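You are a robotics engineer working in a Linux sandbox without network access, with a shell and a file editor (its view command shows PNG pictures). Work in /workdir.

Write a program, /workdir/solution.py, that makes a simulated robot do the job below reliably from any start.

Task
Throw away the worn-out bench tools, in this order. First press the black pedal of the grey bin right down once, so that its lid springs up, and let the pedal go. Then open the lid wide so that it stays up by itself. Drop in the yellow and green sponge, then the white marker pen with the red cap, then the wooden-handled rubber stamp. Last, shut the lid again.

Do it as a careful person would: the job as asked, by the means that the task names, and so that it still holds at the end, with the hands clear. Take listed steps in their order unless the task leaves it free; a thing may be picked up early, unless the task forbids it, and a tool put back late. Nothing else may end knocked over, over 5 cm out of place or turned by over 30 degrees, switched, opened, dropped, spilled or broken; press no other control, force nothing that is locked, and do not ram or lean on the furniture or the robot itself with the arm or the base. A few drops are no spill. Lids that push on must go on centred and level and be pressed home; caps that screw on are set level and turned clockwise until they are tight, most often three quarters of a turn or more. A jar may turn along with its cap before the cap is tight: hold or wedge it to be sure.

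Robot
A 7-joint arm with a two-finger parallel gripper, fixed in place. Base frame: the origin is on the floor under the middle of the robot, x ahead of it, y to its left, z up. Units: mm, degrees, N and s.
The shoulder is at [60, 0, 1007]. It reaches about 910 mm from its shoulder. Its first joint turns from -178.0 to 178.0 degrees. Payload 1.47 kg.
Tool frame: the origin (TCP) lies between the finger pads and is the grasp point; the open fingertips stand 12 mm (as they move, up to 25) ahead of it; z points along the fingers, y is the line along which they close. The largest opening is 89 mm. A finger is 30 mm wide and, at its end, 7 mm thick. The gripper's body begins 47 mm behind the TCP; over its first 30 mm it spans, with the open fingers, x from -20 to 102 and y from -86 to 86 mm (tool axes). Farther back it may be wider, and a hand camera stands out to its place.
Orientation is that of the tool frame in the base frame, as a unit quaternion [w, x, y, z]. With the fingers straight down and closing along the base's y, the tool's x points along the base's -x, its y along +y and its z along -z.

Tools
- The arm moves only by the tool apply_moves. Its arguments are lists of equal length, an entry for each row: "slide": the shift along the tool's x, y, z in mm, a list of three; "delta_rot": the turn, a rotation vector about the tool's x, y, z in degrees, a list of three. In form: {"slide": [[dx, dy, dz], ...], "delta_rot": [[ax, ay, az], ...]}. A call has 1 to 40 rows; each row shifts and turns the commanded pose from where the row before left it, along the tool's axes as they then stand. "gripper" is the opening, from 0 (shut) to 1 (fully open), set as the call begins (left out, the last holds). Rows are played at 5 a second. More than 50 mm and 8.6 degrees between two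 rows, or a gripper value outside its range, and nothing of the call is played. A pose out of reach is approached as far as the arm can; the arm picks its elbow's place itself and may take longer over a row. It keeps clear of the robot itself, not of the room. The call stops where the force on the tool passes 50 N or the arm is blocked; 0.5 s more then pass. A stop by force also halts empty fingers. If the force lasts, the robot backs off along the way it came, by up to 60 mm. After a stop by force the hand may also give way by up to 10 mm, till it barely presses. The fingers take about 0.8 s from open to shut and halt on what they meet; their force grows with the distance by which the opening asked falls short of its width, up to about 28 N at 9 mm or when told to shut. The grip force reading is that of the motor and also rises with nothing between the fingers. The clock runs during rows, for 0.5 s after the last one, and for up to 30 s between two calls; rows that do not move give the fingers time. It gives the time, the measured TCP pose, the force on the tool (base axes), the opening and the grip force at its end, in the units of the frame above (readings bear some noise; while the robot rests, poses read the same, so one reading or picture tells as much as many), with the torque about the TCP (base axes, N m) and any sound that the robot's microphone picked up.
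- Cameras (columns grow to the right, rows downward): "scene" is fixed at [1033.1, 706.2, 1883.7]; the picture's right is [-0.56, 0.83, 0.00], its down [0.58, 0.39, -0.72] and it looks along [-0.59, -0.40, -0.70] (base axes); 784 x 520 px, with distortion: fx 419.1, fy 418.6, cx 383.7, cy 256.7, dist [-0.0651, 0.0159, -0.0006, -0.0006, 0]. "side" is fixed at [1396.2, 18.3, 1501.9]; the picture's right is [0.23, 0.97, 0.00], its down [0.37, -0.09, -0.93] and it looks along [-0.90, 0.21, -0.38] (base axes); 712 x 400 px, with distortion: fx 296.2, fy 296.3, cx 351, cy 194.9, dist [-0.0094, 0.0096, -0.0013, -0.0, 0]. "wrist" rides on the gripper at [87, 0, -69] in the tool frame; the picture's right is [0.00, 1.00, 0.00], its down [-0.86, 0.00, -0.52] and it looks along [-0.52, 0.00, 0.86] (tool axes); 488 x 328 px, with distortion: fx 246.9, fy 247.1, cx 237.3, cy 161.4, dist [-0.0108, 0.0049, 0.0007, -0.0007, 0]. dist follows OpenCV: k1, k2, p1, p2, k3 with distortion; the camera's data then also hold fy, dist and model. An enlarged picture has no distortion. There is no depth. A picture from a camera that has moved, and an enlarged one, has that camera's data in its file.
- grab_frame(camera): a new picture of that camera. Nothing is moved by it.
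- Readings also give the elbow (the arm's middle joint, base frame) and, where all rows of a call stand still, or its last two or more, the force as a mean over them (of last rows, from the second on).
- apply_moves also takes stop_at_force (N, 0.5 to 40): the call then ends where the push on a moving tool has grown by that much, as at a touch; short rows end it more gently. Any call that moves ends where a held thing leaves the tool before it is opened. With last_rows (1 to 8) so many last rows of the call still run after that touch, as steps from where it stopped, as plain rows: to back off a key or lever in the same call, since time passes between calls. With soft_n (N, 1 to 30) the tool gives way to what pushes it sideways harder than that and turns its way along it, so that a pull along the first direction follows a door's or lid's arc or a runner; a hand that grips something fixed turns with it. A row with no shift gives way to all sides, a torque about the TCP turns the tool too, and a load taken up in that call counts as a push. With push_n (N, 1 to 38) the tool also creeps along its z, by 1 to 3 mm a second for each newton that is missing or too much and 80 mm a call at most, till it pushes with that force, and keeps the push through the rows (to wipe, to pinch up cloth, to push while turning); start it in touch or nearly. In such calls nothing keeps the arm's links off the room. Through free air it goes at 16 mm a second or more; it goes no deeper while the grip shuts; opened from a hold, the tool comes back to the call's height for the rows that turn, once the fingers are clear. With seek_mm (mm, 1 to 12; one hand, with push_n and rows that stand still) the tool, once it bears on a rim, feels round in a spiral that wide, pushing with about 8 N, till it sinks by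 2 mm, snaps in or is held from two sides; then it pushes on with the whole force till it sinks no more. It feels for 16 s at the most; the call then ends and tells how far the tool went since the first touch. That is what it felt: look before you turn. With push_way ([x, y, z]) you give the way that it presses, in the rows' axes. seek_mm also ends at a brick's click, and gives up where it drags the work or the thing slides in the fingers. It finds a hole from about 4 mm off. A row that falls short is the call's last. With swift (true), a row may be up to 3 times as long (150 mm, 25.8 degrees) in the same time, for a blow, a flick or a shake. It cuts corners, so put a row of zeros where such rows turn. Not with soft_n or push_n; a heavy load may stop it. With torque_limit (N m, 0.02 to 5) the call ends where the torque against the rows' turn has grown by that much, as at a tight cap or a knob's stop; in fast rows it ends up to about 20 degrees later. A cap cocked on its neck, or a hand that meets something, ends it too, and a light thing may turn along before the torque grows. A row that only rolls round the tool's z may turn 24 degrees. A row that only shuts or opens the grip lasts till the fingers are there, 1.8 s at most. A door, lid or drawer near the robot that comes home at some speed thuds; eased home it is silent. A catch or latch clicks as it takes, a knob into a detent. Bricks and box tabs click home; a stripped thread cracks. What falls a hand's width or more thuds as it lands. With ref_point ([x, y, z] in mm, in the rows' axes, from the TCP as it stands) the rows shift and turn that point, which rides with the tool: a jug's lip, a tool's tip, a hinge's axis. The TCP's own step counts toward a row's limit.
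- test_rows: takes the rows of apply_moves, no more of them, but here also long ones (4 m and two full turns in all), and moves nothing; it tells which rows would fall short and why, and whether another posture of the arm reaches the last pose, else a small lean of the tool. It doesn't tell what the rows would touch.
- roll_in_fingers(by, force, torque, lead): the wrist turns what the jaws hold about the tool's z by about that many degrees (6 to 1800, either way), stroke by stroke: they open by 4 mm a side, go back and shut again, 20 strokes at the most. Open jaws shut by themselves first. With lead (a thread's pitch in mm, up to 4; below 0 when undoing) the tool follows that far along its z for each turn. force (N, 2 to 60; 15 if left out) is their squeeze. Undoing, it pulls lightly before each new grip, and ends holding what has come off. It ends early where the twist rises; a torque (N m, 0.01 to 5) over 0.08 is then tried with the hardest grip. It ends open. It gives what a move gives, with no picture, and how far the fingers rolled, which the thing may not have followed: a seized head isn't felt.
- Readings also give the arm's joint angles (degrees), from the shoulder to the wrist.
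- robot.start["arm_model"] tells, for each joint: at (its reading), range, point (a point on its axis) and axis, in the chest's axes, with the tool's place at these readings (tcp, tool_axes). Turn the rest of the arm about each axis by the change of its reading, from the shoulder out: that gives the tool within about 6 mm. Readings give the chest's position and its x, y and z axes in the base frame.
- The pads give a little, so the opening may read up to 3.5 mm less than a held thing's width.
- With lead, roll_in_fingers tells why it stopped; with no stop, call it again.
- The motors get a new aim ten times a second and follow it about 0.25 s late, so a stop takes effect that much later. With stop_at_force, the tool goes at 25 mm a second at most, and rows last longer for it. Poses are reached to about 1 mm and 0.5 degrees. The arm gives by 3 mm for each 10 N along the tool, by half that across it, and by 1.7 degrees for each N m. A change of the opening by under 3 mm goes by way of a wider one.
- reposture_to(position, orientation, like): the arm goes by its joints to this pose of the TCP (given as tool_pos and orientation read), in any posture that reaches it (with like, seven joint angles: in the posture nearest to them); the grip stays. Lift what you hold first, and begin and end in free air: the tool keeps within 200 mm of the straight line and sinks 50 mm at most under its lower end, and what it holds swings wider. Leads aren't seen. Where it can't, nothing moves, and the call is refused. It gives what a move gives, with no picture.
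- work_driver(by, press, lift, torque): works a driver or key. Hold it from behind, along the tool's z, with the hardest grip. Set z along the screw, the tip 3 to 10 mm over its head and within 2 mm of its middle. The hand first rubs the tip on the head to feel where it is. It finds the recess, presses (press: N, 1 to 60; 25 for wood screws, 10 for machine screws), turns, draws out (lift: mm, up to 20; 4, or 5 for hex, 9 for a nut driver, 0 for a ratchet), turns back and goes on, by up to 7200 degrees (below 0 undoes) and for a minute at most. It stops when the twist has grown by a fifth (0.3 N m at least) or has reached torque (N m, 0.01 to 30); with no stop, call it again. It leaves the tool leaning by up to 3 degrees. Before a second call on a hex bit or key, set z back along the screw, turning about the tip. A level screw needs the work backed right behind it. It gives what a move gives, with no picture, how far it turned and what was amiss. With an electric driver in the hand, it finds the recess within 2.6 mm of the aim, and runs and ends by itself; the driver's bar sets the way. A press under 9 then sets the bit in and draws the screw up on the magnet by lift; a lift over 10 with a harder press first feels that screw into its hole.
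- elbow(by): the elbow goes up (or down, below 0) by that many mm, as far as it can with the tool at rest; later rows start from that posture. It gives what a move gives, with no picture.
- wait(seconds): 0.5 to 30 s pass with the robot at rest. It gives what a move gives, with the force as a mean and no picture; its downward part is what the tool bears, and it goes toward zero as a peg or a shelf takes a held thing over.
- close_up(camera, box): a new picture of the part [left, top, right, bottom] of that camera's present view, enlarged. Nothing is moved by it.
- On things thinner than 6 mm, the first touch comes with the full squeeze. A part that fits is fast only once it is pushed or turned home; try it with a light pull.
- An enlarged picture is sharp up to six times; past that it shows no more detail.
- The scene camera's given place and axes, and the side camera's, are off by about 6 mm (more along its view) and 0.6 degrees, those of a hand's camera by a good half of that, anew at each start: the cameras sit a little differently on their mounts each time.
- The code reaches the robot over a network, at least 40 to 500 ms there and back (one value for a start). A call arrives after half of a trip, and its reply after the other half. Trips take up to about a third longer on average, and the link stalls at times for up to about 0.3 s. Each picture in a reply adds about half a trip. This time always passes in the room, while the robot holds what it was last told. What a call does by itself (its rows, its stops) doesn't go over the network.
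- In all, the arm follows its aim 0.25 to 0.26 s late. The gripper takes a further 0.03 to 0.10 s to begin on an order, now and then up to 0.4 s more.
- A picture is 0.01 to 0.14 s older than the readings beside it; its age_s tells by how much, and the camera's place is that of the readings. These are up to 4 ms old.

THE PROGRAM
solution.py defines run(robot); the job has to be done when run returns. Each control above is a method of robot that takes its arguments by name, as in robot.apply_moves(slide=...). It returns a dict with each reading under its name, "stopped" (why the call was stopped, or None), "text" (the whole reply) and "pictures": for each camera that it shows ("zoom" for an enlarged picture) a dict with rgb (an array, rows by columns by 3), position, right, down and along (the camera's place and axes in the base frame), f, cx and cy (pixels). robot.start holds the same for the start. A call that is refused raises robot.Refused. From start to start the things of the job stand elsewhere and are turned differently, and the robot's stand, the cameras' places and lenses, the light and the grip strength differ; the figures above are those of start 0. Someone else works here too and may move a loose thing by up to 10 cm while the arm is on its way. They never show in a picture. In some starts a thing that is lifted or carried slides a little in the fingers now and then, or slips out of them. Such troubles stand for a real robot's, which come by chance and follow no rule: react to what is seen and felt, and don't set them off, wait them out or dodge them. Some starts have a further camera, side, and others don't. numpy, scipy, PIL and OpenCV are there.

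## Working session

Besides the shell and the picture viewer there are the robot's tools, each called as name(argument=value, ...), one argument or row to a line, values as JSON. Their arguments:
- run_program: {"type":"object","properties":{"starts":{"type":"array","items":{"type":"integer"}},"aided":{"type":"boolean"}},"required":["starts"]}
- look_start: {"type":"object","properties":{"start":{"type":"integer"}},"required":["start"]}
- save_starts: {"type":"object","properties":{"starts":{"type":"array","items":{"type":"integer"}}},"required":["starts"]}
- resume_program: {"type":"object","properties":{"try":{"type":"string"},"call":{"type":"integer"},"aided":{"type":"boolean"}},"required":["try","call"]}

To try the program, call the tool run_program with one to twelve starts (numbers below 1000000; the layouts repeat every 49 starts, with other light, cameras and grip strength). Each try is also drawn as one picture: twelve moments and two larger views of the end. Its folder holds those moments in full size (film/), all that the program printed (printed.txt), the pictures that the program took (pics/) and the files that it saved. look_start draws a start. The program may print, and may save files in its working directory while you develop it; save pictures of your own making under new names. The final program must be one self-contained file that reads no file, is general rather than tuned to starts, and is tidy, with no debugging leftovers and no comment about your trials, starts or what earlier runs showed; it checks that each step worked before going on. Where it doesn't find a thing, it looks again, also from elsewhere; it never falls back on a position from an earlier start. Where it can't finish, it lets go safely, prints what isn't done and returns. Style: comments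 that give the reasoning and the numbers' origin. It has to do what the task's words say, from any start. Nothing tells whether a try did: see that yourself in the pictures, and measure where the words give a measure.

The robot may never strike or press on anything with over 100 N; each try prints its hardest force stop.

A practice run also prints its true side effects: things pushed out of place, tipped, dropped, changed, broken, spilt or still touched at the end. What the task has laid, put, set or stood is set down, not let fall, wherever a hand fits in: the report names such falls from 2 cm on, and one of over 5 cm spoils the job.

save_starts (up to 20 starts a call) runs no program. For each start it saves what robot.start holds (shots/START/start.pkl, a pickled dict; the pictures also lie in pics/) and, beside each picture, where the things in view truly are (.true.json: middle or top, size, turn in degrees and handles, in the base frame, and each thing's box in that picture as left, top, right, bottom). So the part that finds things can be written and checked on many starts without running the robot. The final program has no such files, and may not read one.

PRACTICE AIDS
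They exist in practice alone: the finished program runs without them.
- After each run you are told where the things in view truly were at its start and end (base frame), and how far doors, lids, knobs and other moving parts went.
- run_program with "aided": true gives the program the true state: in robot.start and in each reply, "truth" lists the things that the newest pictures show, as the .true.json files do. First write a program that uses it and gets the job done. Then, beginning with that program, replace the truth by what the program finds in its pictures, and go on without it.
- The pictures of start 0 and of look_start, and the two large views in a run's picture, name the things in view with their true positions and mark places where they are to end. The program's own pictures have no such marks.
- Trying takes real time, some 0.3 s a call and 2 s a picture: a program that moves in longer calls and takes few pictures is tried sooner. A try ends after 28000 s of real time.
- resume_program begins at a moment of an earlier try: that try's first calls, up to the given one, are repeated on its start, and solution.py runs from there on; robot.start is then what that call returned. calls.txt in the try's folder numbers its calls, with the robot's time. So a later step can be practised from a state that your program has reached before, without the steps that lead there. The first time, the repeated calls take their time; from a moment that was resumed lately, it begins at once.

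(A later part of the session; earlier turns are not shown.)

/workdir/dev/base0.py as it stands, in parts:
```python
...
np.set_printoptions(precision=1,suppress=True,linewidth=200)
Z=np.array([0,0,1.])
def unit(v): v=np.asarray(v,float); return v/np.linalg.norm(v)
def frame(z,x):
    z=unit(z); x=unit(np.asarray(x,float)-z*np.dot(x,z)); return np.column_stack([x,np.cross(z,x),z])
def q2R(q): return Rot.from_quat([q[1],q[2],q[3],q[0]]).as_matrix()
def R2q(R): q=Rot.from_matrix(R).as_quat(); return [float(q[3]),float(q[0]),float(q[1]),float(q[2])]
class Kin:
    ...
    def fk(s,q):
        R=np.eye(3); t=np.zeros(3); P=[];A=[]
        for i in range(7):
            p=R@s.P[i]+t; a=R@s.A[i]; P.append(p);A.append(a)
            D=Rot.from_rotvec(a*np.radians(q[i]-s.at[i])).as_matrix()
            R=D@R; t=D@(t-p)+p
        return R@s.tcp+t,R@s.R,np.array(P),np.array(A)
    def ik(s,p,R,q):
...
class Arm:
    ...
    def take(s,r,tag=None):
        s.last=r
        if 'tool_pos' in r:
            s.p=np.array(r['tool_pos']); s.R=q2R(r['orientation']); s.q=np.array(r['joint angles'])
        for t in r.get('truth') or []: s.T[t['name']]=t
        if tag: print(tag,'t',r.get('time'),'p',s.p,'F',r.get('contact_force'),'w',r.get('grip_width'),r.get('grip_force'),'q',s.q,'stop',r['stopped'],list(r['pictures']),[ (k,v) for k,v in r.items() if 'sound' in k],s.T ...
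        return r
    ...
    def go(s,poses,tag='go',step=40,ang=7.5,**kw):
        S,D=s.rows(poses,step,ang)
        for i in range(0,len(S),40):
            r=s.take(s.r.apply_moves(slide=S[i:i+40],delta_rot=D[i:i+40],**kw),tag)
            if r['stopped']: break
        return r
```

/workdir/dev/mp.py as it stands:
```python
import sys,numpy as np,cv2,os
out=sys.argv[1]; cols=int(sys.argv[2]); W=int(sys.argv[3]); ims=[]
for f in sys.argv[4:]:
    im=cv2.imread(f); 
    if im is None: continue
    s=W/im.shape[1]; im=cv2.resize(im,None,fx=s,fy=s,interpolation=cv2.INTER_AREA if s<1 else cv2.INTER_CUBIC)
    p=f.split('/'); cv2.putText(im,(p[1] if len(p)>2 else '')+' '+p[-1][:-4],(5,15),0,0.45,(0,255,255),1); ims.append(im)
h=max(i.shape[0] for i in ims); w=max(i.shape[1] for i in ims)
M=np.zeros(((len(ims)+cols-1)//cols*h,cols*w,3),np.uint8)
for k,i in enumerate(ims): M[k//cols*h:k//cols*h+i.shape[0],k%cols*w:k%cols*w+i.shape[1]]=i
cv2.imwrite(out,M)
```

View /workdir/dev/m.png

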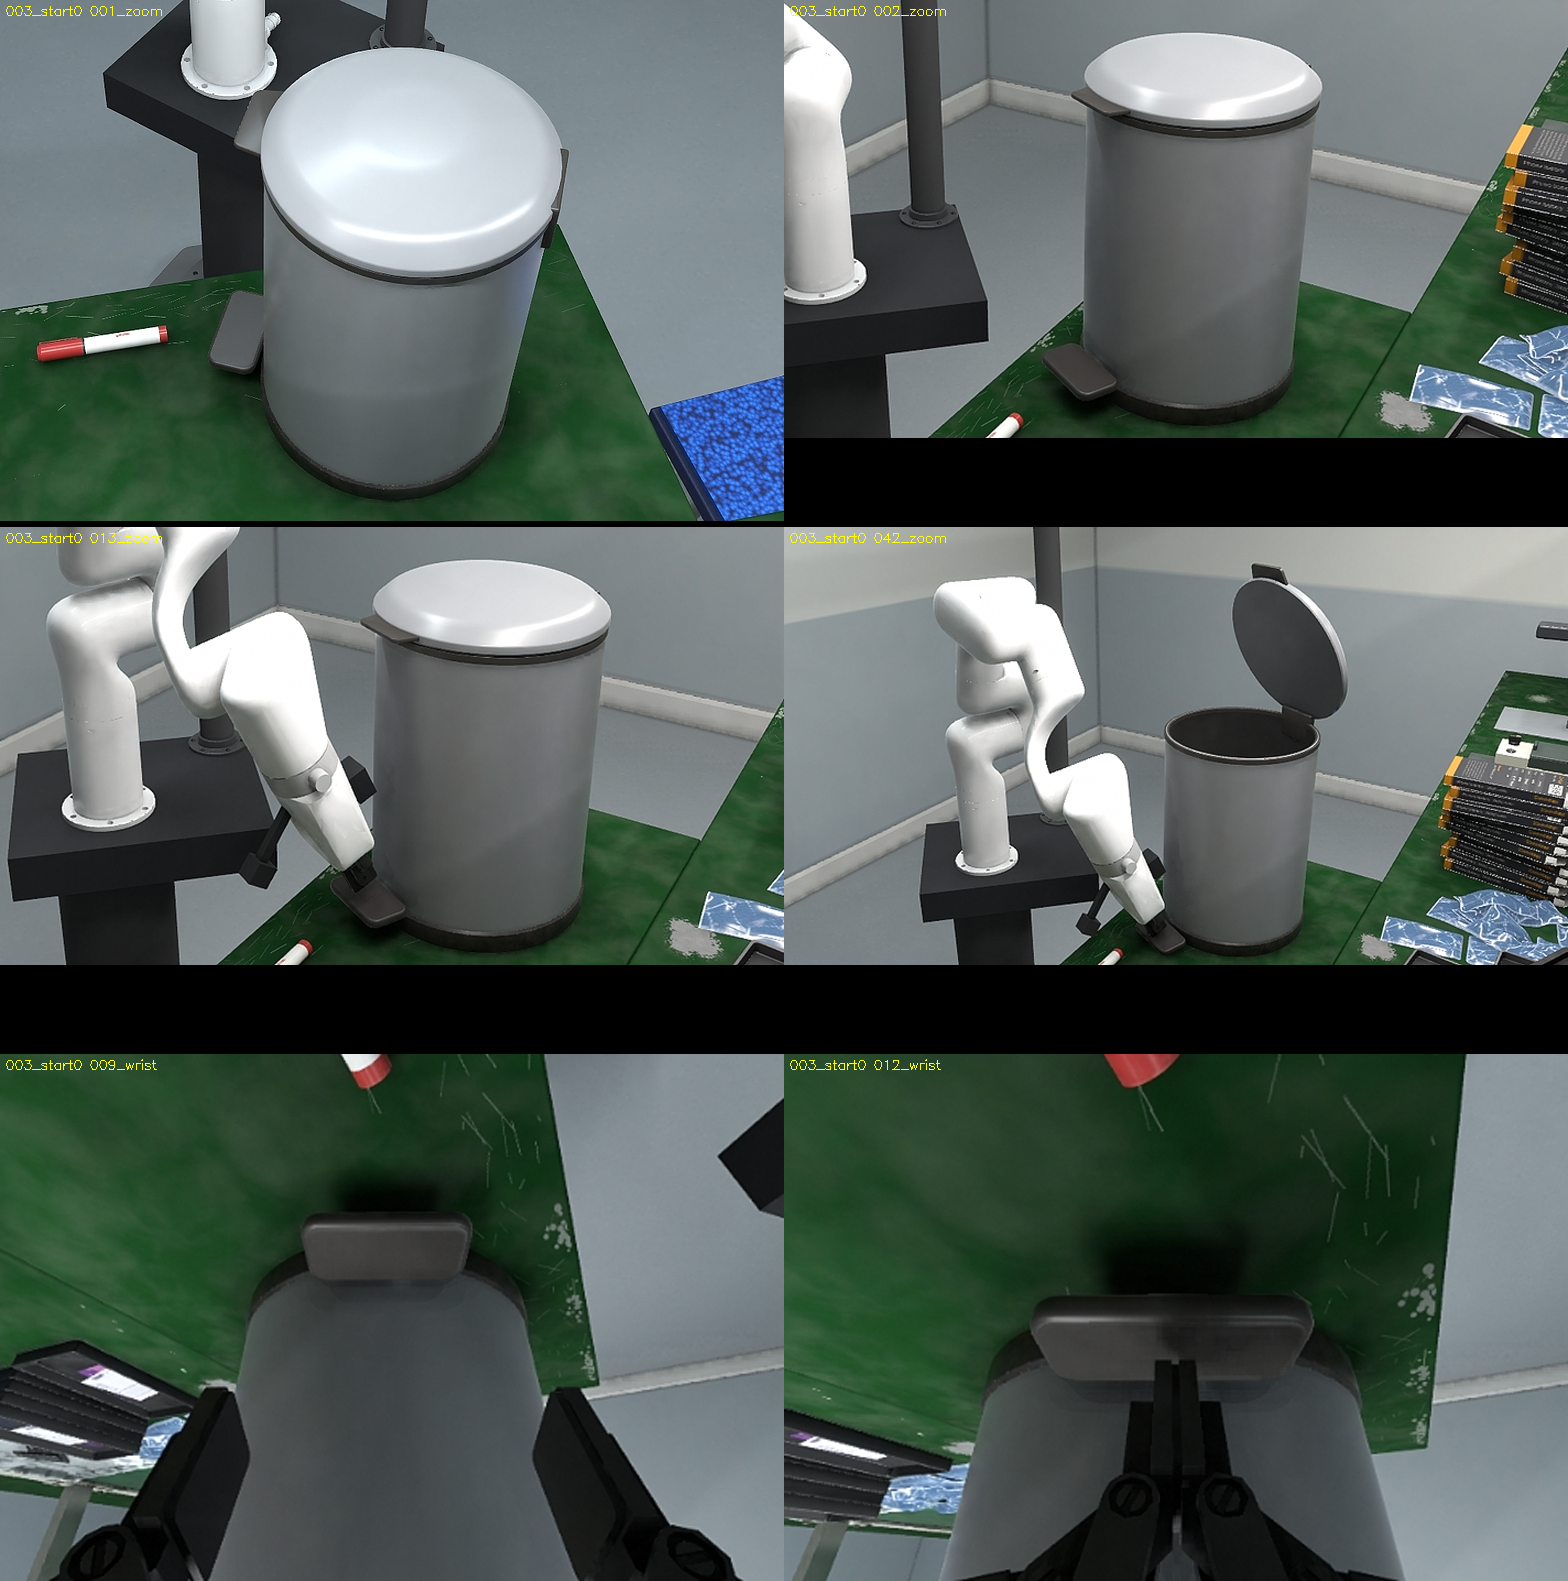

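```bash
cd /workdir && python3 - <<'E'
s=open('dev/base0.py').read()
s=s.replace("r=s.take(s.r.apply_moves(slide=S[i:i+40],delta_rot=D[i:i+40],**kw),tag)","q0=s.q; r=s.take(s.r.apply_moves(slide=S[i:i+40],delta_rot=D[i:i+40],**kw),tag); LOG.append((q0,S[i:i+40],D[i:i+40],s.q,s.p,s.R,r['stopped'])); pickle.dump(LOG,open('log.pkl','wb'))")
s=s.replace("[ (k,v) for k,v in r.items() if 'sound' in k]","[(k,v) for k,v in r.items() if k not in KNOWN]")
s=s.replace("Z=np.array","LOG=[]\nKNOWN={'stopped','text','time','tool_pos','orientation','contact_force','moment','grip_width','grip_force','joint angles','elbow','chest position','chest axes','pictures','truth',\"joints allow a turn about the tool's z of\"}\nZ=np.array")
open('dev/base0.py','w').write(s)
E
cat dev/base0.py > solution.py; cat >> solution.py <<'E'
def proj(c,P):
    d=np.asarray(P)-c['position']; return np.array([c['cx']+c['f']*(d@c['right'])/(d@c['along']),c['cy']+c['f']*(d@c['down'])/(d@c['along'])])
def run(robot):
    a=Arm(robot); T=a.T
    ped=np.array(T['pedal']['handles'][0]); f=unit((ped-np.array(T['pedal']['pivot']))*[1,1,0])
    c=ped-152*f; c[2]=760; lat=np.cross(Z,f)
    H=c-127*f+Z*349
    def zoom(cam,P,w):
        u=proj(robot.start['pictures'][cam],P); a.take(robot.close_up(camera=cam,box=[int(u[0]-w),int(u[1]-w*.6),int(u[0]+w),int(u[1]+w*.6)]))
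    def pic(): a.take(robot.grab_frame(camera='wrist'),'pic')
    R=frame(-Z,f); p=c+f*150+Z*470
    q,e=a.k.ik(p,R,[20,-10,0,70,0,80,90]); print(q,e)
    a.take(robot.reposture_to(position=p.tolist(),orientation=R2q(R),like=q.tolist()),'repo')
    pic()
    # hand portraits
    p=np.array([600,60,1200.])
    for x,g in (([0,-1,0],1),([0,-1,0],0),([1,0,0],0),([1,0,0],1)):
        v=unit(robot.start['pictures']['side']['position']-p-Z*100)
        R=frame(-Z+v*v[2],x)
        a.go([(p,R)]*5,'portrait',gripper=g); zoom('side',p-R[:,2]*130,110)
        print('PORTRAIT',a.p.tolist(),a.last['orientation'],a.q.tolist())
    psi=np.radians(30); pit=np.radians(10)
    d=-f*np.cos(psi)+lat*np.sin(psi); R=frame(d*np.cos(pit)-Z*np.sin(pit),Z)
    def pose(th,r,below):
        th=np.radians(th); u=f*np.cos(th)+Z*np.sin(th); n=-f*np.sin(th)+Z*np.cos(th)
        return H+u*r-n*below-R[:,2]*25,R
    p0=pose(0,266,30)[0]
    q,e=a.k.ik(p0-R[:,2]*80,R,a.q); print(q,e)
    a.go([(p0-R[:,2]*80+Z*80,R),(p0-R[:,2]*80,R)],'pre')
    pic()
    a.go([(a.p,R)]*3,gripper=0)
    a.go([(p0,R)],'under',step=15,stop_at_force=5)
    pic(); zoom('side',p0,60)
    for th in (10,30,50,70,80,84,87,90):
        a.go([pose(th-5,266-(th-5)*.6,16),pose(th,266-th*.6,16)] if th<=80 else [pose(th,266-th*.6,16)],'lift%d'%th,step=15)
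        zoom('side',H,100); print(T['pedal bin lid'])
    a.go([(a.p+f*100,R)],'back')
    zoom('side',H,100); print(T['pedal bin lid'])
    a.go([(c+f*250+Z*500,R)],'back',gripper=1)
    for name in ('sponge','marker pen','rubber stamp'):
        t=T[name]; P=np.array(t['centre'])
        if name=='sponge':
            C=np.array(t['corners'])[:,:2]; e=max((C[1]-C[0],C[2]-C[1]),key=np.linalg.norm); x=unit([*e,0]); P[2]=785
        else:
            y=np.radians(t['yaw']); x=np.array([np.cos(y),np.sin(y),0]); P[2]=787 if name=='marker pen' else 825
        rad=unit((P-[60,0,0])*[1,1,0])
        if x@rad<0: x=-x
        tilt=np.radians({'sponge':10,'marker pen':0,'rubber stamp':35}[name])
        if name=='rubber stamp': x=rad
        R=frame(-Z*np.cos(tilt)+rad*np.sin(tilt),x)
        a.go([(P-R[:,2]*200,R)],'above',gripper=1); pic()
        a.go([(P-R[:,2]*80,R)],'above'); pic()
        a.go([(P,R)],'down',step=15)
        a.go([(P,R)],'shut',gripper=0); pic()
        a.go([(P-R[:,2]*100,R)],'lift',step=20); pic()
        rad=unit((c-[60,0,0])*[1,1,0]); R2=frame(-Z+rad*.3,f)
        a.go([(c+f*250+Z*440,R2),(c+f*20+Z*440,R2)],'carry'); pic()
        a.go([(c+f*10+Z*340,R2)],'in')
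        a.go([(a.p,R2)]*5,'open',gripper=1); pic()
        a.go([(c+f*20+Z*440,R2),(c+f*250+Z*440,R2)],'out')
    g=np.radians(70); d=-f*np.cos(g)+lat*np.sin(g)
    R=frame(d-Z*.3,Z)
    def pose(th,s):
        th=np.radians(th); u=f*np.cos(th)+Z*np.sin(th); n=-f*np.sin(th)+Z*np.cos(th)
        return H+u*160+n*48-lat*s-R[:,2]*25,R
    a.go([(pose(94,200)[0]+f*150,R),pose(94,200)],'side',gripper=0); pic()
    a.go([pose(94,95)],'behind',step=15,stop_at_force=5); pic(); zoom('scene',H,140)
    a.go([pose(85,95),pose(75,95),pose(65,95)],'tip',step=8)
    for i in range(6):
        a.take(robot.grab_frame(camera='side')); a.take(robot.wait(seconds=0.5),'wait')
    a.go([(a.p-R[:,2]*100,R)],'off')
E
```

```text
(no output)
```

run_program(
  starts=[0],
  aided=true,
)

```text
start 0: the program crashed; ended at 9 s after 4 calls; force stops 0; side effects: none; picture: runs/004_start0/film.png
truly, at the start (base frame, mm): pedal middle [426.0, 274.0, 799.0], turned to -0.0 degrees (shut 0.0, open 6.0); pedal bin lid middle [380.0, 415.0, 1123.0], turned to -0.0 degrees (shut 0.0, open 94.0); sponge middle [742.0, 61.0, 776.0]; marker pen middle [502.0, 148.0, 769.0], turned -45.0 degrees; rubber stamp middle [787.0, 327.0, 799.0], turned -75.0 degrees
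truly, at the end (base frame, mm): pedal middle [426.0, 274.0, 799.0], turned to -0.0 degrees (shut 0.0, open 6.0); pedal bin lid middle [380.0, 415.0, 1123.0], turned to -0.0 degrees (shut 0.0, open 94.0); sponge middle [742.0, 61.0, 776.0]; marker pen middle [502.0, 148.0, 769.0], turned -45.0 degrees; rubber stamp middle [787.0, 327.0, 799.0], turned -75.0 degrees
truly, parts that move: pedal turns from 0 (shut) to 6 (open) degrees: -0 at the start, -0 to -0 on the way, -0 at the end; pedal bin lid turns from 0 (shut) to 94 (open) degrees: -0 at the start, -0 to -0 on the way, -0 at the end
[ 25.9   5.6  12.2  65.8  -1.3 108.7 110. ] 7.991961259143619e-06
repo t 5.7 p [ 425.2  272.5 1229.7] F [0.2, -0.3, -0.6] w 89.0 0.0 q [ 25.5   5.4  12.6  66.1  -1.4 108.6 110.1] stop None [] [] -0.0 -0.0
pic t None p [ 425.2  272.5 1229.7] F None w None None q [ 25.5   5.4  12.6  66.1  -1.4 108.6 110.1] stop None ['wrist'] [('taken', '')] -0.0 -0.0
portrait t 8.9 p [ 601.4   59.9 1199. ] F [0.2, 0.4, 0.9] w 89.0 0.1 q [ 9.1  6.5 -1.9 74.9 -2.1 84.8 97. ] stop None [] [('mean force', [0.55, 0.01, 0.1])] -0.0 -0.0
Traceback (most recent call last):
  File "solution.py", line 82, in run
    print('PORTRAIT',a.p.tolist(),a.last['orientation'],a.q.tolist())
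                                  ~~~~~~^^^^^^^^^^^^^^^
KeyError: 'orientation'
```

```bash
cd /workdir && sed -i "s/a.last\['orientation'\]/R2q(a.R)/; s/KNOWN={/KNOWN={'taken','mean force',/; s/,'pic')/)/" solution.py && sed -i "s/KNOWN={/KNOWN={'taken','mean force',/" dev/base0.py
```

```text
(no output)
```

run_program(
  starts=[0],
  aided=true,
)

```text
start 0: the program ran to its end; ended at 138 s after 99 calls; force stops 0; side effects: none; picture: runs/005_start0/film.png
truly, at the start (base frame, mm): pedal middle [426.0, 274.0, 799.0], turned to -0.0 degrees (shut 0.0, open 6.0); pedal bin lid middle [380.0, 415.0, 1123.0], turned to -0.0 degrees (shut 0.0, open 94.0); sponge middle [742.0, 61.0, 776.0]; marker pen middle [502.0, 148.0, 769.0], turned -45.0 degrees; rubber stamp middle [787.0, 327.0, 799.0], turned -75.0 degrees
truly, at the end (base frame, mm): pedal middle [426.0, 274.0, 799.0], turned to -0.0 degrees (shut 0.0, open 6.0); pedal bin lid middle [380.0, 416.0, 1123.0], turned to -0.0 degrees (shut 0.0, open 94.0); sponge middle [307.0, 415.0, 817.0]
truly, parts that move: pedal turns from 0 (shut) to 6 (open) degrees: -0 at the start, -0 to -0 on the way, -0 at the end; pedal bin lid turns from 0 (shut) to 94 (open) degrees: -0 at the start, -0 to 88 on the way, -0 at the end
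 88.8 0.0 q [ 43.7  43.3 -23.8  85.6  35.2  21.6 -22.3] stop None [] [] -0.0 88.0
down t 98.5 p [787.8 328.2 825.6] F [0.0, -0.6, -0.5] w 88.8 0.1 q [ 38.3  58.9 -20.5  68.4  35.   21.9 -20.6] stop None [] [] -0.0 88.0
shut t 99.9 p [786.9 327.3 824.7] F [-0.1, 0.4, 0.8] w 30.8 27.7 q [ 38.6  58.8 -20.9  68.6  34.8  22.2 -19.8] stop None [] [] -0.0 88.0
lift t 102.2 p [734.3 301.5 907.1] F [-0.7, -0.3, -1.0] w 30.8 27.7 q [ 45.2  39.7 -25.3  89.   35.2  22.  -22.8] stop None [] [] -0.0 88.0
carry t 107.4 p [ 385.2  398.8 1196.1] F [-0.1, 0.0, 0.2] w 30.8 28.1 q [ 80.7  -3.6 -28.6  88.   -1.7  78.4 123.3] stop None [] [] -0.0 88.0
in t 109.1 p [ 385.7  404.4 1101.9] F [0.2, -0.4, -0.1] w 30.8 28.0 q [ 79.1  -6.2 -26.4 106.2  -3.2  62.5 124.7] stop None [] [] -0.0 88.0
open t 110.8 p [ 385.2  405.3 1101.8] F [-0.5, -0.1, -0.6] w 88.7 0.0 q [ 79.1  -6.1 -26.4 106.1  -3.2  62.5 124.8] stop None [] [('heard', 'thud')] -0.0 88.0
out t 113.6 p [ 455.   178.6 1199.6] F [-0.6, -0.3, 0.1] w 88.7 0.1 q [ 75.2 -24.1 -40.5  99.9 -10.4  82.8 106.2] stop None [] [] -0.0 88.0
side t 118.6 p [ 116.3  517.5 1272.7] F [0.1, -0.6, -0.3] w 0.0 22.3 q [ 84.  -15.8  17.1 111.3 -69.3  61.9  87.7] stop None [] [] -0.0 88.0
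behind t 123.8 p [ 211.9  549.5 1273.5] F [-0.3, 0.2, -0.7] w 0.0 22.3 q [ 77.4 -11.4   9.5 108.6 -72.5  48.5  85. ] stop None [] [] -0.0 88.0
tip t 127.5 p [ 240.   471.  1280.7] F [0.4, -0.1, 0.1] w 0.0 22.0 q [ 78.1 -26.    2.9 121.3 -70.3  43.6  80.1] stop None [] [] -0.0 65.4
wait t 129.0 p [ 239.7  471.4 1280.8] F [0.4, -0.5, -0.3] w 0.0 22.1 q [ 78.1 -25.9   3.  121.3 -70.3  43.6  80.1] stop None [] [('heard', 'thud')] -0.0 -0.0
wait t 130.7 p [ 239.7  471.4 1280.8] F [0.9, -1.2, 0.6] w 0.0 22.0 q [ 78.1 -25.9   3.  121.3 -70.3  43.6  80.1] stop None [] [] -0.0 -0.0
wait t 132.2 p [ 239.7  471.4 1280.8] F [0.5, -0.4, 0.3] w 0.0 22.2 q [ 78.1 -25.9   3.  121.3 -70.3  43.6  80.1] stop None [] [] -0.0 -0.0
wait t 133.8 p [ 239.7  471.4 1280.8] F [0.9, -0.4, -0.6] w 0.0 22.0 q [ 78.1 -25.9   3.  121.3 -70.3  43.6  80.1] stop None [] [] -0.0 -0.0
wait t 135.2 p [ 239.7  471.4 1280.8] F [0.0, -0.4, -0.1] w 0.0 21.6 q [ 78.1 -25.9   3.  121.3 -70.3  43.6  80.1] stop None [] [] -0.0 -0.0
wait t 136.7 p [ 239.7  471.4 1280.8] F [-0.9, -0.6, 1.1] w 0.0 22.3 q [ 78.1 -25.9   3.  121.3 -70.3  43.6  80.1] stop None [] [] -0.0 -0.0
off t 138.0 p [ 162.9  412.2 1309.8] F [0.7, 0.0, -1.0] w 0.0 22.5 q [ 83.2 -37.   10.2 124.2 -61.7  56.4  75.4] stop None [] [] -0.0 -0.0
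```

```bash
cd /workdir; head -62 runs/005_start0/printed.txt | cut -c1-210 | sed 's/stop None \[\] //; s/.moves.*pivot//'; ls runs/005_start0/pics/*.png | xargs -n1 basename | tr '\n' ' '; ls runs/005_start0
```

```text
[ 25.9   5.6  12.2  65.8  -1.3 108.7 110. ] 7.991961259143619e-06
repo t 5.7 p [ 425.7  273.  1230.6] F [0.2, -0.3, -0.6] w 89.0 0.0 q [ 27.4   5.8  10.6  65.4  -1.1 109.  109.9] [] -0.0 -0.0
portrait t 8.9 p [ 601.2   59.  1199.4] F [0.2, 0.4, 0.9] w 89.0 0.1 q [10.8  6.1 -4.  75.4 -1.8 84.4 96.8] [] -0.0 -0.0
PORTRAIT [601.2, 59.0, 1199.4] [-0.0850122851628732, 0.7021014609921998, -0.7011013164608718, 0.0910131523508407] [10.8, 6.1, -4.0, 75.4, -1.8, 84.4, 96.8]
portrait t 10.9 p [ 599.3   60.2 1200.8] F [-0.1, 0.1, -0.5] w 0.1 20.7 q [11.1  6.  -3.8 75.3 -2.5 84.8 97.7] [] -0.0 -0.0
PORTRAIT [599.3, 60.2, 1200.8] [0.08101563752720978, -0.6991349460681435, 0.704135911347601, -0.09401814725379899] [11.1, 6.0, -3.8, 75.3, -2.5, 84.8, 97.7]
portrait t 15.4 p [ 598.7   61.1 1199.9] F [0.1, 0.3, 0.2] w 0.1 20.4 q [ 7.7  5.5  0.  76.1 -2.7 84.2  7.4] [] -0.0 -0.0
PORTRAIT [598.7, 61.1, 1199.9] [0.007000903174768076, 0.992127992767133, 0.002000258049933736, 0.1250161281208585] [7.7, 5.5, 0.0, 76.1, -2.7, 84.2, 7.4]
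portrait t 17.4 p [ 600.1   59.5 1199.5] F [0.5, 0.5, -0.8] w 88.6 0.0 q [ 7.4  6.  -0.2 75.5 -2.2 84.6  7. ] [] -0.0 -0.0
PORTRAIT [600.1, 59.5, 1199.5] [0.004001080437596923, 0.9922679485240369, 0.0020005402187984614, 0.12403349356550461] [7.4, 6.0, -0.2, 75.5, -2.2, 84.6, 7.0]
[  51.3  -49.9  -45.4  154.3   60.8   45.  -108.8] 9.06616509469907e-07
pre t 21.6 p [ 398.9  184.8 1097.7] F [0.7, 0.3, -0.2] w 88.6 0.0 q [  41.8  -43.4  -38.4  153.5   67.8   52.7 -112.6] [] -0.0 -0.0
go t 23.2 p [ 398.5  184.3 1097.1] F [0.0, 0.6, 0.1] w 0.0 21.9 q [  41.7  -43.5  -38.5  153.7   67.8   52.7 -113. ] [] -0.0 -0.0
under t 27.0 p [ 418.2  258.3 1082.3] F [-1.0, 0.4, 0.5] w 0.0 22.2 q [  54.2  -32.9  -36.6  149.6   84.8   45.5 -123. ] [] -0.0 -0.0
lift10 t 29.2 p [ 414.3  265.2 1144.4] F [-0.1, 0.1, 0.0] w 0.0 21.9 q [  51.7  -37.1  -29.7  145.6   79.6   43.1 -110.3] [] -0.0 9.8
{'name': 'pedal bin lid', 'centre': [379.0, 420.0, 1144.0], 'handles': [[420.0, 290.0, 1156.0]], ': [342.0, 536.0, 1109.0], 'now': 9.8, 'shut_open': [0.0, 94
lift30 t 31.6 p [ 404.8  301.3 1223.2] F [1.1, 0.2, -1.0] w 0.0 22.1 q [ 51.4 -36.7 -20.5 137.1  76.3  39.4 -96.4] [] -0.0 29.4
{'name': 'pedal bin lid', 'centre': [373.0, 438.0, 1183.0], 'handles': [[411.0, 319.0, 1239.0]], ': [342.0, 536.0, 1109.0], 'now': 29.4, 'shut_open': [0.0, 9
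lift50 t 34.0 p [ 386.6  353.8 1287.6] F [1.1, -4.3, 3.7] w 0.0 21.8 q [ 52.2 -32.8 -12.  127.9  74.7  34.8 -86.1] [] -0.0 49.4
{'name': 'pedal bin lid', 'centre': [363.0, 468.0, 1214.0], 'handles': [[393.0, 375.0, 1309.0]], ': [341.0, 536.0, 1109.0], 'now': 49.5, 'shut_open': [0.0, 9
lift70 t 36.4 p [ 363.4  429.2 1313.9] F [-0.2, 0.4, -0.5] w 0.0 22.0 q [ 54.  -24.9  -3.5 119.4  75.   27.3 -80.2] [] -0.0 69.6
{'name': 'pedal bin lid', 'centre': [351.0, 506.0, 1232.0], 'handles': [[369.0, 450.0, 1355.0]], ': [341.0, 536.0, 1109.0], 'now': 69.5, 'shut_open': [0.0, 9
lift80 t 38.2 p [ 351.9  462.2 1325.6] F [-0.7, 0.6, 0.6] w 0.0 22.4 q [ 54.4 -21.2   0.5 115.4  73.8  23.  -76.6] [] -0.0 78.6
{'name': 'pedal bin lid', 'centre': [345.0, 525.0, 1235.0], 'handles': [[357.0, 488.0, 1366.0]], ': [341.0, 536.0, 1109.0], 'now': 78.6, 'shut_open': [0.0, 9
lift84 t 39.4 p [ 348.3  475.9 1326.8] F [-1.0, -0.7, -0.6] w 0.0 22.4 q [ 55.1 -19.3   1.2 113.7  75.   22.2 -77. ] [] -0.0 82.2
{'name': 'pedal bin lid', 'centre': [342.0, 533.0, 1236.0], 'handles': [[352.0, 503.0, 1369.0]], ': [341.0, 536.0, 1109.0], 'now': 82.2, 'shut_open': [0.0, 9
lift87 t 40.5 p [ 344.3  486.7 1324.1] F [-0.1, 0.6, 0.6] w 0.0 22.3 q [ 55.4 -18.1   2.5 112.9  74.6  20.6 -76.5] [] -0.0 85.0
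{'name': 'pedal bin lid', 'centre': [341.0, 538.0, 1236.0], 'handles': [[348.0, 516.0, 1370.0]], ': [341.0, 536.0, 1109.0], 'now': 85.0, 'shut_open': [0.0, 9
lift90 t 41.7 p [ 340.3  497.4 1325.9] F [0.0, -0.5, 0.0] w 0.0 22.1 q [ 55.8 -16.8   3.7 111.7  74.9  18.8 -76. ] [] -0.0 87.9
{'name': 'pedal bin lid', 'centre': [339.0, 545.0, 1235.0], 'handles': [[344.0, 529.0, 1371.0]], ': [341.0, 536.0, 1109.0], 'now': 87.9, 'shut_open': [0.0, 9
back t 43.4 p [ 369.9  400.9 1325.5] F [-0.4, 0.8, -0.2] w 0.0 21.5 q [ 53.6 -28.   -6.5 120.4  71.3  30.3 -77.9] [] -0.0 88.0
{'name': 'pedal bin lid', 'centre': [339.0, 545.0, 1235.0], 'handles': [[344.0, 529.0, 1371.0]], ': [341.0, 536.0, 1109.0], 'now': 88.0, 'shut_open': [0.0, 9
back t 45.8 p [ 457.1  178.4 1261.7] F [-0.3, 0.4, 0.7] w 88.8 0.1 q [ 46.4 -35.1 -36.9 125.8  61.3  60.1 -90.9] [] -0.0 88.0
above t 48.9 p [705.7  55.9 984. ] F [-0.3, -1.4, -0.7] w 88.8 0.0 q [ 34.5  33.2 -41.4  79.5  24.5  65.8 -56.5] [] -0.0 88.0
above t 50.8 p [726.7  58.9 861.9] F [-0.3, 0.2, -0.2] w 88.8 0.1 q [ 32.   43.8 -37.1  83.1  31.1  52.8 -60. ] [] -0.0 88.0
down t 53.0 p [744.3  62.9 785.8] F [-0.5, 0.8, 0.1] w 88.8 0.1 q [ 27.8  53.  -32.   78.8  33.8  47.2 -61.1] [] -0.0 88.0
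shut t 54.5 p [743.4  60.7 789. ] F [0.6, -0.8, 4.9] w 36.7 15.1 q [ 27.7  52.3 -31.8  79.6  34.   46.8 -61.4] [] -0.0 88.0
lift t 56.6 p [724.   60.1 878.9] F [0.2, -0.2, 0.5] w 22.3 25.5 q [ 31.6  41.9 -36.6  82.6  29.4  54.9 -59.1] [] -0.0 88.0
carry t 62.2 p [ 385.8  395.9 1200.3] F [-0.5, -1.6, 0.3] w 22.3 25.8 q [ 71.1  -3.6 -19.7  87.7  -1.   78.7 122.5] [] -0.0 88.0
in t 64.5 p [ 382.9  404.7 1098.2] F [0.6, 0.4, 0.6] w 22.3 25.5 q [ 69.8  -5.9 -17.5 106.7  -1.8  62.4 123.9] [] -0.0 88.0
open t 67.0 p [ 382.6  405.7 1098.5] F [0.1, -0.7, 0.0] w 88.7 0.0 q [ 69.8  -5.9 -17.4 106.9  -2.   62.1 124.1] [('heard', 'thud')] -0.0 88.0
out t 69.8 p [ 452.7  177.3 1200.4] F [0.2, 0.4, 0.5] w 88.7 0.0 q [ 65.2 -22.  -34.  100.6  -6.1  82.1 102.6] [] -0.0 88.0
above t 71.8 p [503.4 146.3 986.5] F [-0.2, -0.2, 0.7] w 88.7 0.1 q [ 67.3  -1.9 -48.4 115.2  -1.9  66.   65. ] [] -0.0 88.0
above t 73.6 p [502.5 148.4 867.9] F [-0.9, -0.8, 0.5] w 88.7 0.0 q [ 66.3  10.7 -49.  125.5  11.2  48.2  55.4] [] -0.0 88.0
down t 75.8 p [501.2 147.9 786.1] F [0.2, 0.3, 0.2] w 88.7 0.0 q [ 59.7  21.8 -40.8 128.8  23.7  36.6  46.3] [] -0.0 88.0
shut t 77.2 p [502.9 148.1 787.7] F [0.2, -0.4, -0.6] w 16.9 27.9 q [ 59.3  21.7 -40.7 128.4  23.9  37.   46.4] [] -0.0 88.0
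lift t 79.2 p [501.6 148.8 887.6] F [-0.5, 0.4, -0.3] w 16.9 27.8 q [ 65.5   7.3 -47.9 124.8   7.1  50.5  58.4] [] -0.0 88.0
carry t 83.7 p [ 386.8  395.3 1199.6] F [0.4, -0.4, -0.4] w 16.9 28.4 q [ 70.4  -3.1 -19.4  87.1  -0.6  79.4 122.1] [] -0.0 88.0
in t 86.1 p [ 381.6  409.8 1099.6] F [0.2, 0.5, -0.8] w 16.9 28.3 q [ 69.6  -5.4 -16.8 106.1  -1.9  62.3 124.4] [] -0.0 88.0
open t 87.8 p [ 382.6  409.3 1099.8] F [0.2, -0.4, 0.1] w 88.8 0.1 q [ 69.5  -5.3 -16.9 106.1  -1.8  62.3 124.2] [('heard', 'thud')] -0.0 88.0
out t 90.5 p [ 455.7  177.  1198.1] F [-0.4, -0.8, 0.1] w 88.8 0.3 q [ 66.  -21.8 -34.9 100.6  -6.3  81.8 102.5] [] -0.0 88.0
above t 94.2 p [682.7 278.9 990. ] F [0.0, 0.5, 0.2] w 88.8 0.0 q [ 53.3  22.9 -32.3 101.6  25.2  25.4 -16.9] [] -0.0 88.0
above t 96.1 p [744.5 308.5 890. ] F [-0.5, -0.4, -1.0] w 88.8 0.0 q [ 43.7  43.3 -23.8  85.6  35.2  21.6 -22.3] [] -0.0 88.0
down t 98.5 p [787.8 328.2 825.6] F [0.0, -0.6, -0.5] w 88.8 0.1 q [ 38.3  58.9 -20.5  68.4  35.   21.9 -20.6] [] -0.0 88.0
shut t 99.9 p [786.9 327.3 824.7] F [-0.1, 0.4, 0.8] w 30.8 27.7 q [ 38.6  58.8 -20.9  68.6  34.8  22.2 -19.8] [] -0.0 88.0
lift t 102.2 p [734.3 301.5 907.1] F [-0.7, -0.3, -1.0] w 30.8 27.7 q [ 45.2  39.7 -25.3  89.   35.2  22.  -22.8] [] -0.0 88.0
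carry t 107.4 p [ 385.2  398.8 1196.1] F [-0.1, 0.0, 0.2] w 30.8 28.1 q [ 80.7  -3.6 -28.6  88.   -1.7  78.4 123.3] [] -0.0 88.0
in t 109.1 p [ 385.7  404.4 1101.9] F [0.2, -0.4, -0.1] w 30.8 28.0 q [ 79.1  -6.2 -26.4 106.2  -3.2  62.5 124.7] [] -0.0 88.0
open t 110.8 p [ 385.2  405.3 1101.8] F [-0.5, -0.1, -0.6] w 88.7 0.0 q [ 79.1  -6.1 -26.4 106.1  -3.2  62.5 124.8] [('heard', 'thud')] -0.0 88.0
out t 113.6 p [ 455.   178.6 1199.6] F [-0.6, -0.3, 0.1] w 88.7 0.1 q [ 75.2 -24.1 -40.5  99.9 -10.4  82.8 106.2] [] -0.0 88.0
side t 118.6 p [ 116.3  517.5 1272.7] F [0.1, -0.6, -0.3] w 0.0 22.3 q [ 84.  -15.8  17.1 111.3 -69.3  61.9  87.7] [] -0.0 88.0
behind t 123.8 p [ 211.9  549.5 1273.5] F [-0.3, 0.2, -0.7] w 0.0 22.3 q [ 77.4 -11.4   9.5 108.6 -72.5  48.5  85. ] [] -0.0 88.0
000_scene.png 000_side.png 000_wrist.png 003_wrist.png 005_zoom.png 008_zoom.png 010_zoom.png 013_zoom.png 015_wrist.png 019_wrist.png 020_zoom.png 023_zoom.png 025_zoom.png 027_zoom.png 030_zoom.png 032_zoom.png 034_zoom.png 036_zoom.png 039_zoom.png 041_zoom.png 045_wrist.png 047_wrist.png 051_wrist.png 053_wrist.png 056_wrist.png 059_wrist.png 063_wrist.png 066_wrist.png 069_wrist.png 072_wrist.png 074_wrist.png 078_wrist.png 082_wrist.png 084_wrist.png 088_wrist.png 090_wrist.png 093_wrist.png 096_wrist.png 100_wrist.png 103_wrist.png 104_zoom.png 106_side.png 108_side.png 111_side.png 113_side.png 115_side.png 117_side.png calls.txt
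film
film.png
log.pkl
pics
printed.txt
solution.py
```

View /workdir/runs/005_start0/film.png

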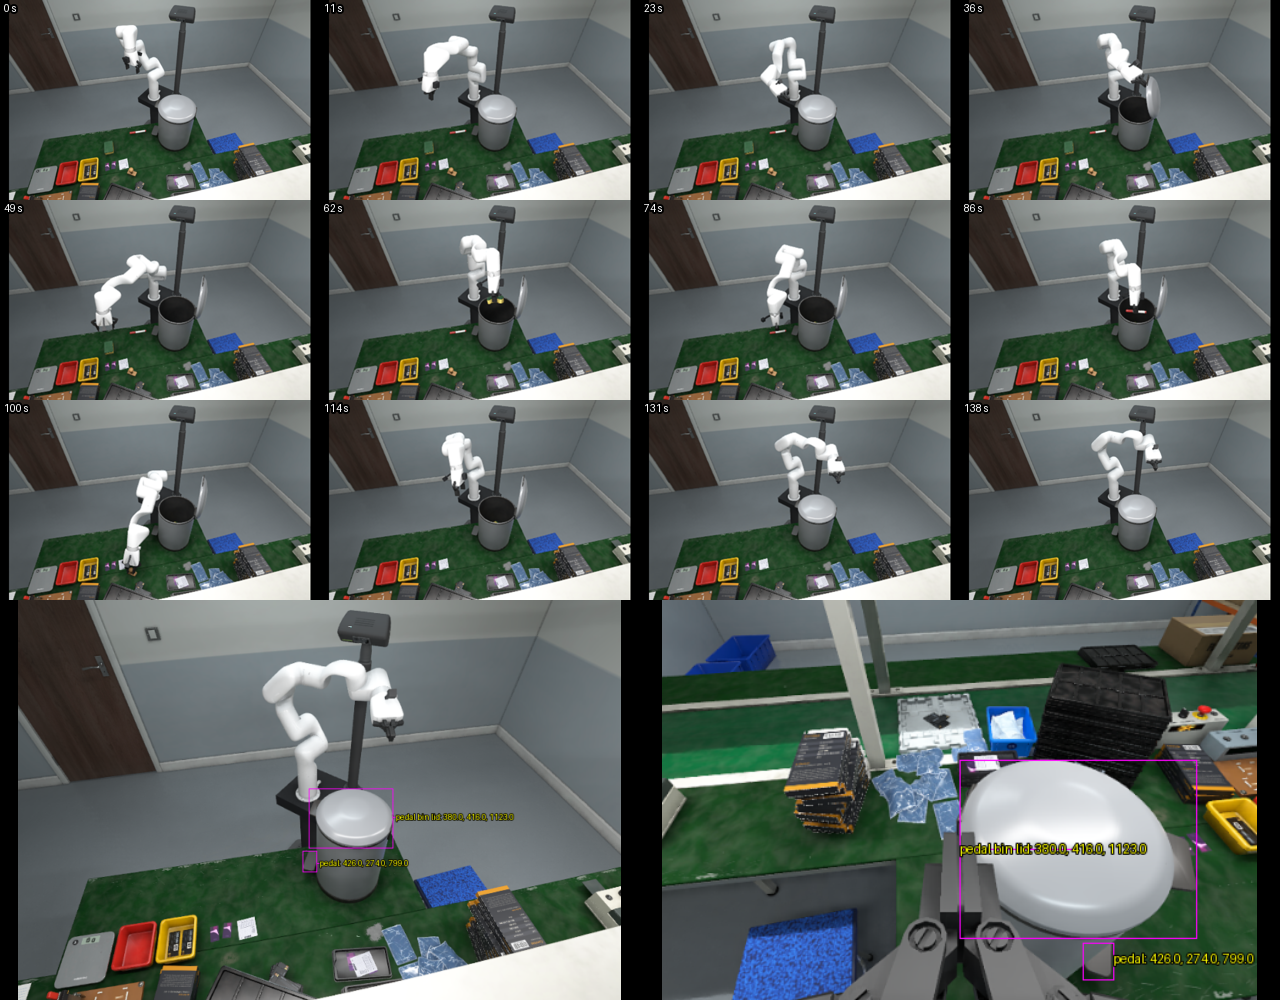

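```bash
cd /workdir && R=runs/005_start0/pics; python3 dev/mp.py dev/m.png 4 400 $R/{003,015,019,045,047,053,059,063,066,069,078,082,084,088,096,103}_wrist.png
cat > dev/null.py <<'E'
import sys; sys.path.insert(0,'dev')
from base0 import *
k=Kin(pickle.load(open('shots/0/start.pkl','rb')))
print(k.fk(np.zeros(7)))
for q0,S,D,q1,p1,R1,st in pickle.load(open('runs/005_start0/log.pkl','rb')):
    p,R,_,_=k.fk(q0); q=q0
    for s,d in zip(S,D):
        for i in range(3):
            q,e=k.ik(p+R@np.array(s)*(i+1)/3,R@Rot.from_rotvec(np.radians(d)*(i+1)/3).as_matrix(),q)
        p=p+R@s; R=R@Rot.from_rotvec(np.radians(d)).as_matrix()
    if np.abs(q1-q0).max()>15: print(len(S),q-q1,'elbow err',np.linalg.norm(k.fk(q)[2][3]-k.fk(q1)[2][3]).round(1),'fk err',k.fk(q1)[0]-p1)
E
python3 dev/null.py
cat > dev/portrait.py <<'E'
import sys,re; sys.path.insert(0,'dev')
from base0 import *
import cv2
L=[eval('['+re.sub(r'\] \[','],[',l[9:])+']') for l in open('runs/005_start0/printed.txt') if l.startswith('PORTRAIT')]
ims=[]
for (p,o,q),n,ax in zip(L,['005','008','010','013'],[0,0,1,1]):
    c=json.load(open(f'runs/005_start0/pics/{n}_zoom.json')); im=cv2.imread(f'runs/005_start0/pics/{n}_zoom.png'); R=q2R(o)
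    a,z=np.meshgrid(np.arange(-130,130,.6),np.arange(-330,50,.6))
    P=np.array(p)+a[...,None]*R[:,ax]+z[...,None]*R[:,2]-c['position']
    u=c['cx']+c['f']*(P@c['right'])/(P@c['along']); v=c['cy']+c['f']*(P@c['down'])/(P@c['along'])
    w=cv2.remap(im,u.astype('f4'),v.astype('f4'),cv2.INTER_CUBIC)
    w=(255*(w/255)**.7).astype('u1')
    for g in range(-120,130,20): cv2.line(w,(int((g+130)/.6),0),(int((g+130)/.6),999),(0,0,255) if g%100==0 else (0,200,200),1)
    for g in range(-320,50,20): cv2.line(w,(0,int((g+330)/.6)),(999,int((g+330)/.6)),(0,0,255) if g%100==0 else (0,200,200),1)
    ims.append(w)
cv2.imwrite('dev/m2.png',np.hstack(ims))
E
python3 dev/portrait.py
```

```text
(array([ -41.2,    0.1, 1889.4]), array([[-1., -0., -0.],
       [ 0., -1., -0.],
       [-0., -0.,  1.]]), array([[  60. ,    0. , 1007.1],
       [  60. ,    0. , 1007.1],
       [  60. ,   -0. , 1300.1],
       [ 112.5,   -0. , 1300.1],
       [  34.9,    0. , 1642.6],
       [  34.9,    0. , 1642.6],
       [ -41.1,    0.1, 1739.6]]), array([[ 0.,  0.,  1.],
       [ 0.,  1.,  0.],
       [-0., -0.,  1.],
       [ 0.,  1., -0.],
       [-0.,  0.,  1.],
       [-0.,  1.,  0.],
       [-0., -0.,  1.]]))
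11 [ 0.4 -0.2 -0.1  0.2 -0.3  0.1  0.4] elbow err 1.3 fk err [ 0.1 -0.3  0.3]
17 [-0.1  0.6 -0.2 -0.7  0.2  0.5 -0.1] elbow err 2.9 fk err [-0.1  0.5  0.2]
16 [ 1.8 -1.1 -1.7  0.1 -1.3 -1.2  0.5] elbow err 8.7 fk err [ 0.  -0.2  0.2]
6 [-0.8 -0.1  0.9  0.2  0.3  0.1  0.3] elbow err 2.4 fk err [-0.2  0.1 -0.3]
7 [ 0.7 -0.8 -0.4  0.6 -0.4 -0.8 -0.2] elbow err 4.6 fk err [-0.1  0.1 -0. ]
11 [ 0.1  0.3  0.1 -0.1  0.  -0.2  0.1] elbow err 1.8 fk err [ 0.1 -0.2 -0.1]
23 [ 1.8  0.5 -1.9 -0.8  0.2  0.6  0. ] elbow err 2.6 fk err [ 0.3  0.2 -0.4]
3 [ 1.7  0.2 -1.5 -0.3 -0.4 -0.1  0.3] elbow err 1.3 fk err [-0.2  0.1  0.9]
9 [-4.3  1.6  2.6 -0.3  2.  -0.3 -1.6] elbow err 10.1 fk err [ 0.  -0.4  0.1]
6 [ 1.4 -0.3 -1.1  0.   0.1  0.2 -0.1] elbow err 1.2 fk err [ 0.2 -0.5 -0.2]
3 [-1.3 -0.5  1.4  0.6 -1.1 -0.8  0.6] elbow err 2.7 fk err [0.4 0.7 0.8]
5 [ 1.   0.4 -1.2 -0.1  0.4  0.1 -0.5] elbow err 1.9 fk err [0.3 0.1 0.4]
14 [ 2.5 -0.2 -2.1  0.1 -0.4 -0.3  0.5] elbow err 0.8 fk err [ 0.4 -0.1 -0.6]
3 [ 1.3 -0.3 -1.7  0.4 -0.2 -0.  -0.2] elbow err 2.1 fk err [-0.3  0.3  0.8]
9 [-5.6  1.4  3.8 -0.2  2.4 -0.  -1.6] elbow err 11.4 fk err [-0.1 -0.3  0.2]
14 [ 0.8  0.2 -0.8  0.2  0.7 -0.2 -0.5] elbow err 1.8 fk err [-0.2  0.  -0.2]
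4 [-0.7 -0.3  1.   0.2 -1.1 -0.5  0.3] elbow err 2.4 fk err [ 0.  -0.2 -0.4]
6 [ 0.4  0.  -0.6  0.2  0.9  0.3 -0.1] elbow err 1.4 fk err [ 0.5 -0.7  0.3]
6 [-0.5 -0.2  0.9 -0.  -1.6 -0.4  1. ] elbow err 1.4 fk err [ 0.6 -0.6 -0.1]
20 [ 2.5  0.4 -2.8 -1.3  0.2  0.9 -0.2] elbow err 2.3 fk err [ 0.2 -0.3 -0.1]
3 [ 1.9 -0.1 -1.5  0.3 -0.2 -0.2  0.5] elbow err 0.8 fk err [-0.2  0.4  0.4]
9 [-4.5  1.5  2.6 -0.1  2.1 -0.4 -2. ] elbow err 10.4 fk err [0.1 0.  0.2]
21 [ 0.   0.2  0.2  0.1 -0.5  0.1  0.7] elbow err 0.8 fk err [-0.2 -0.3  0.4]
```

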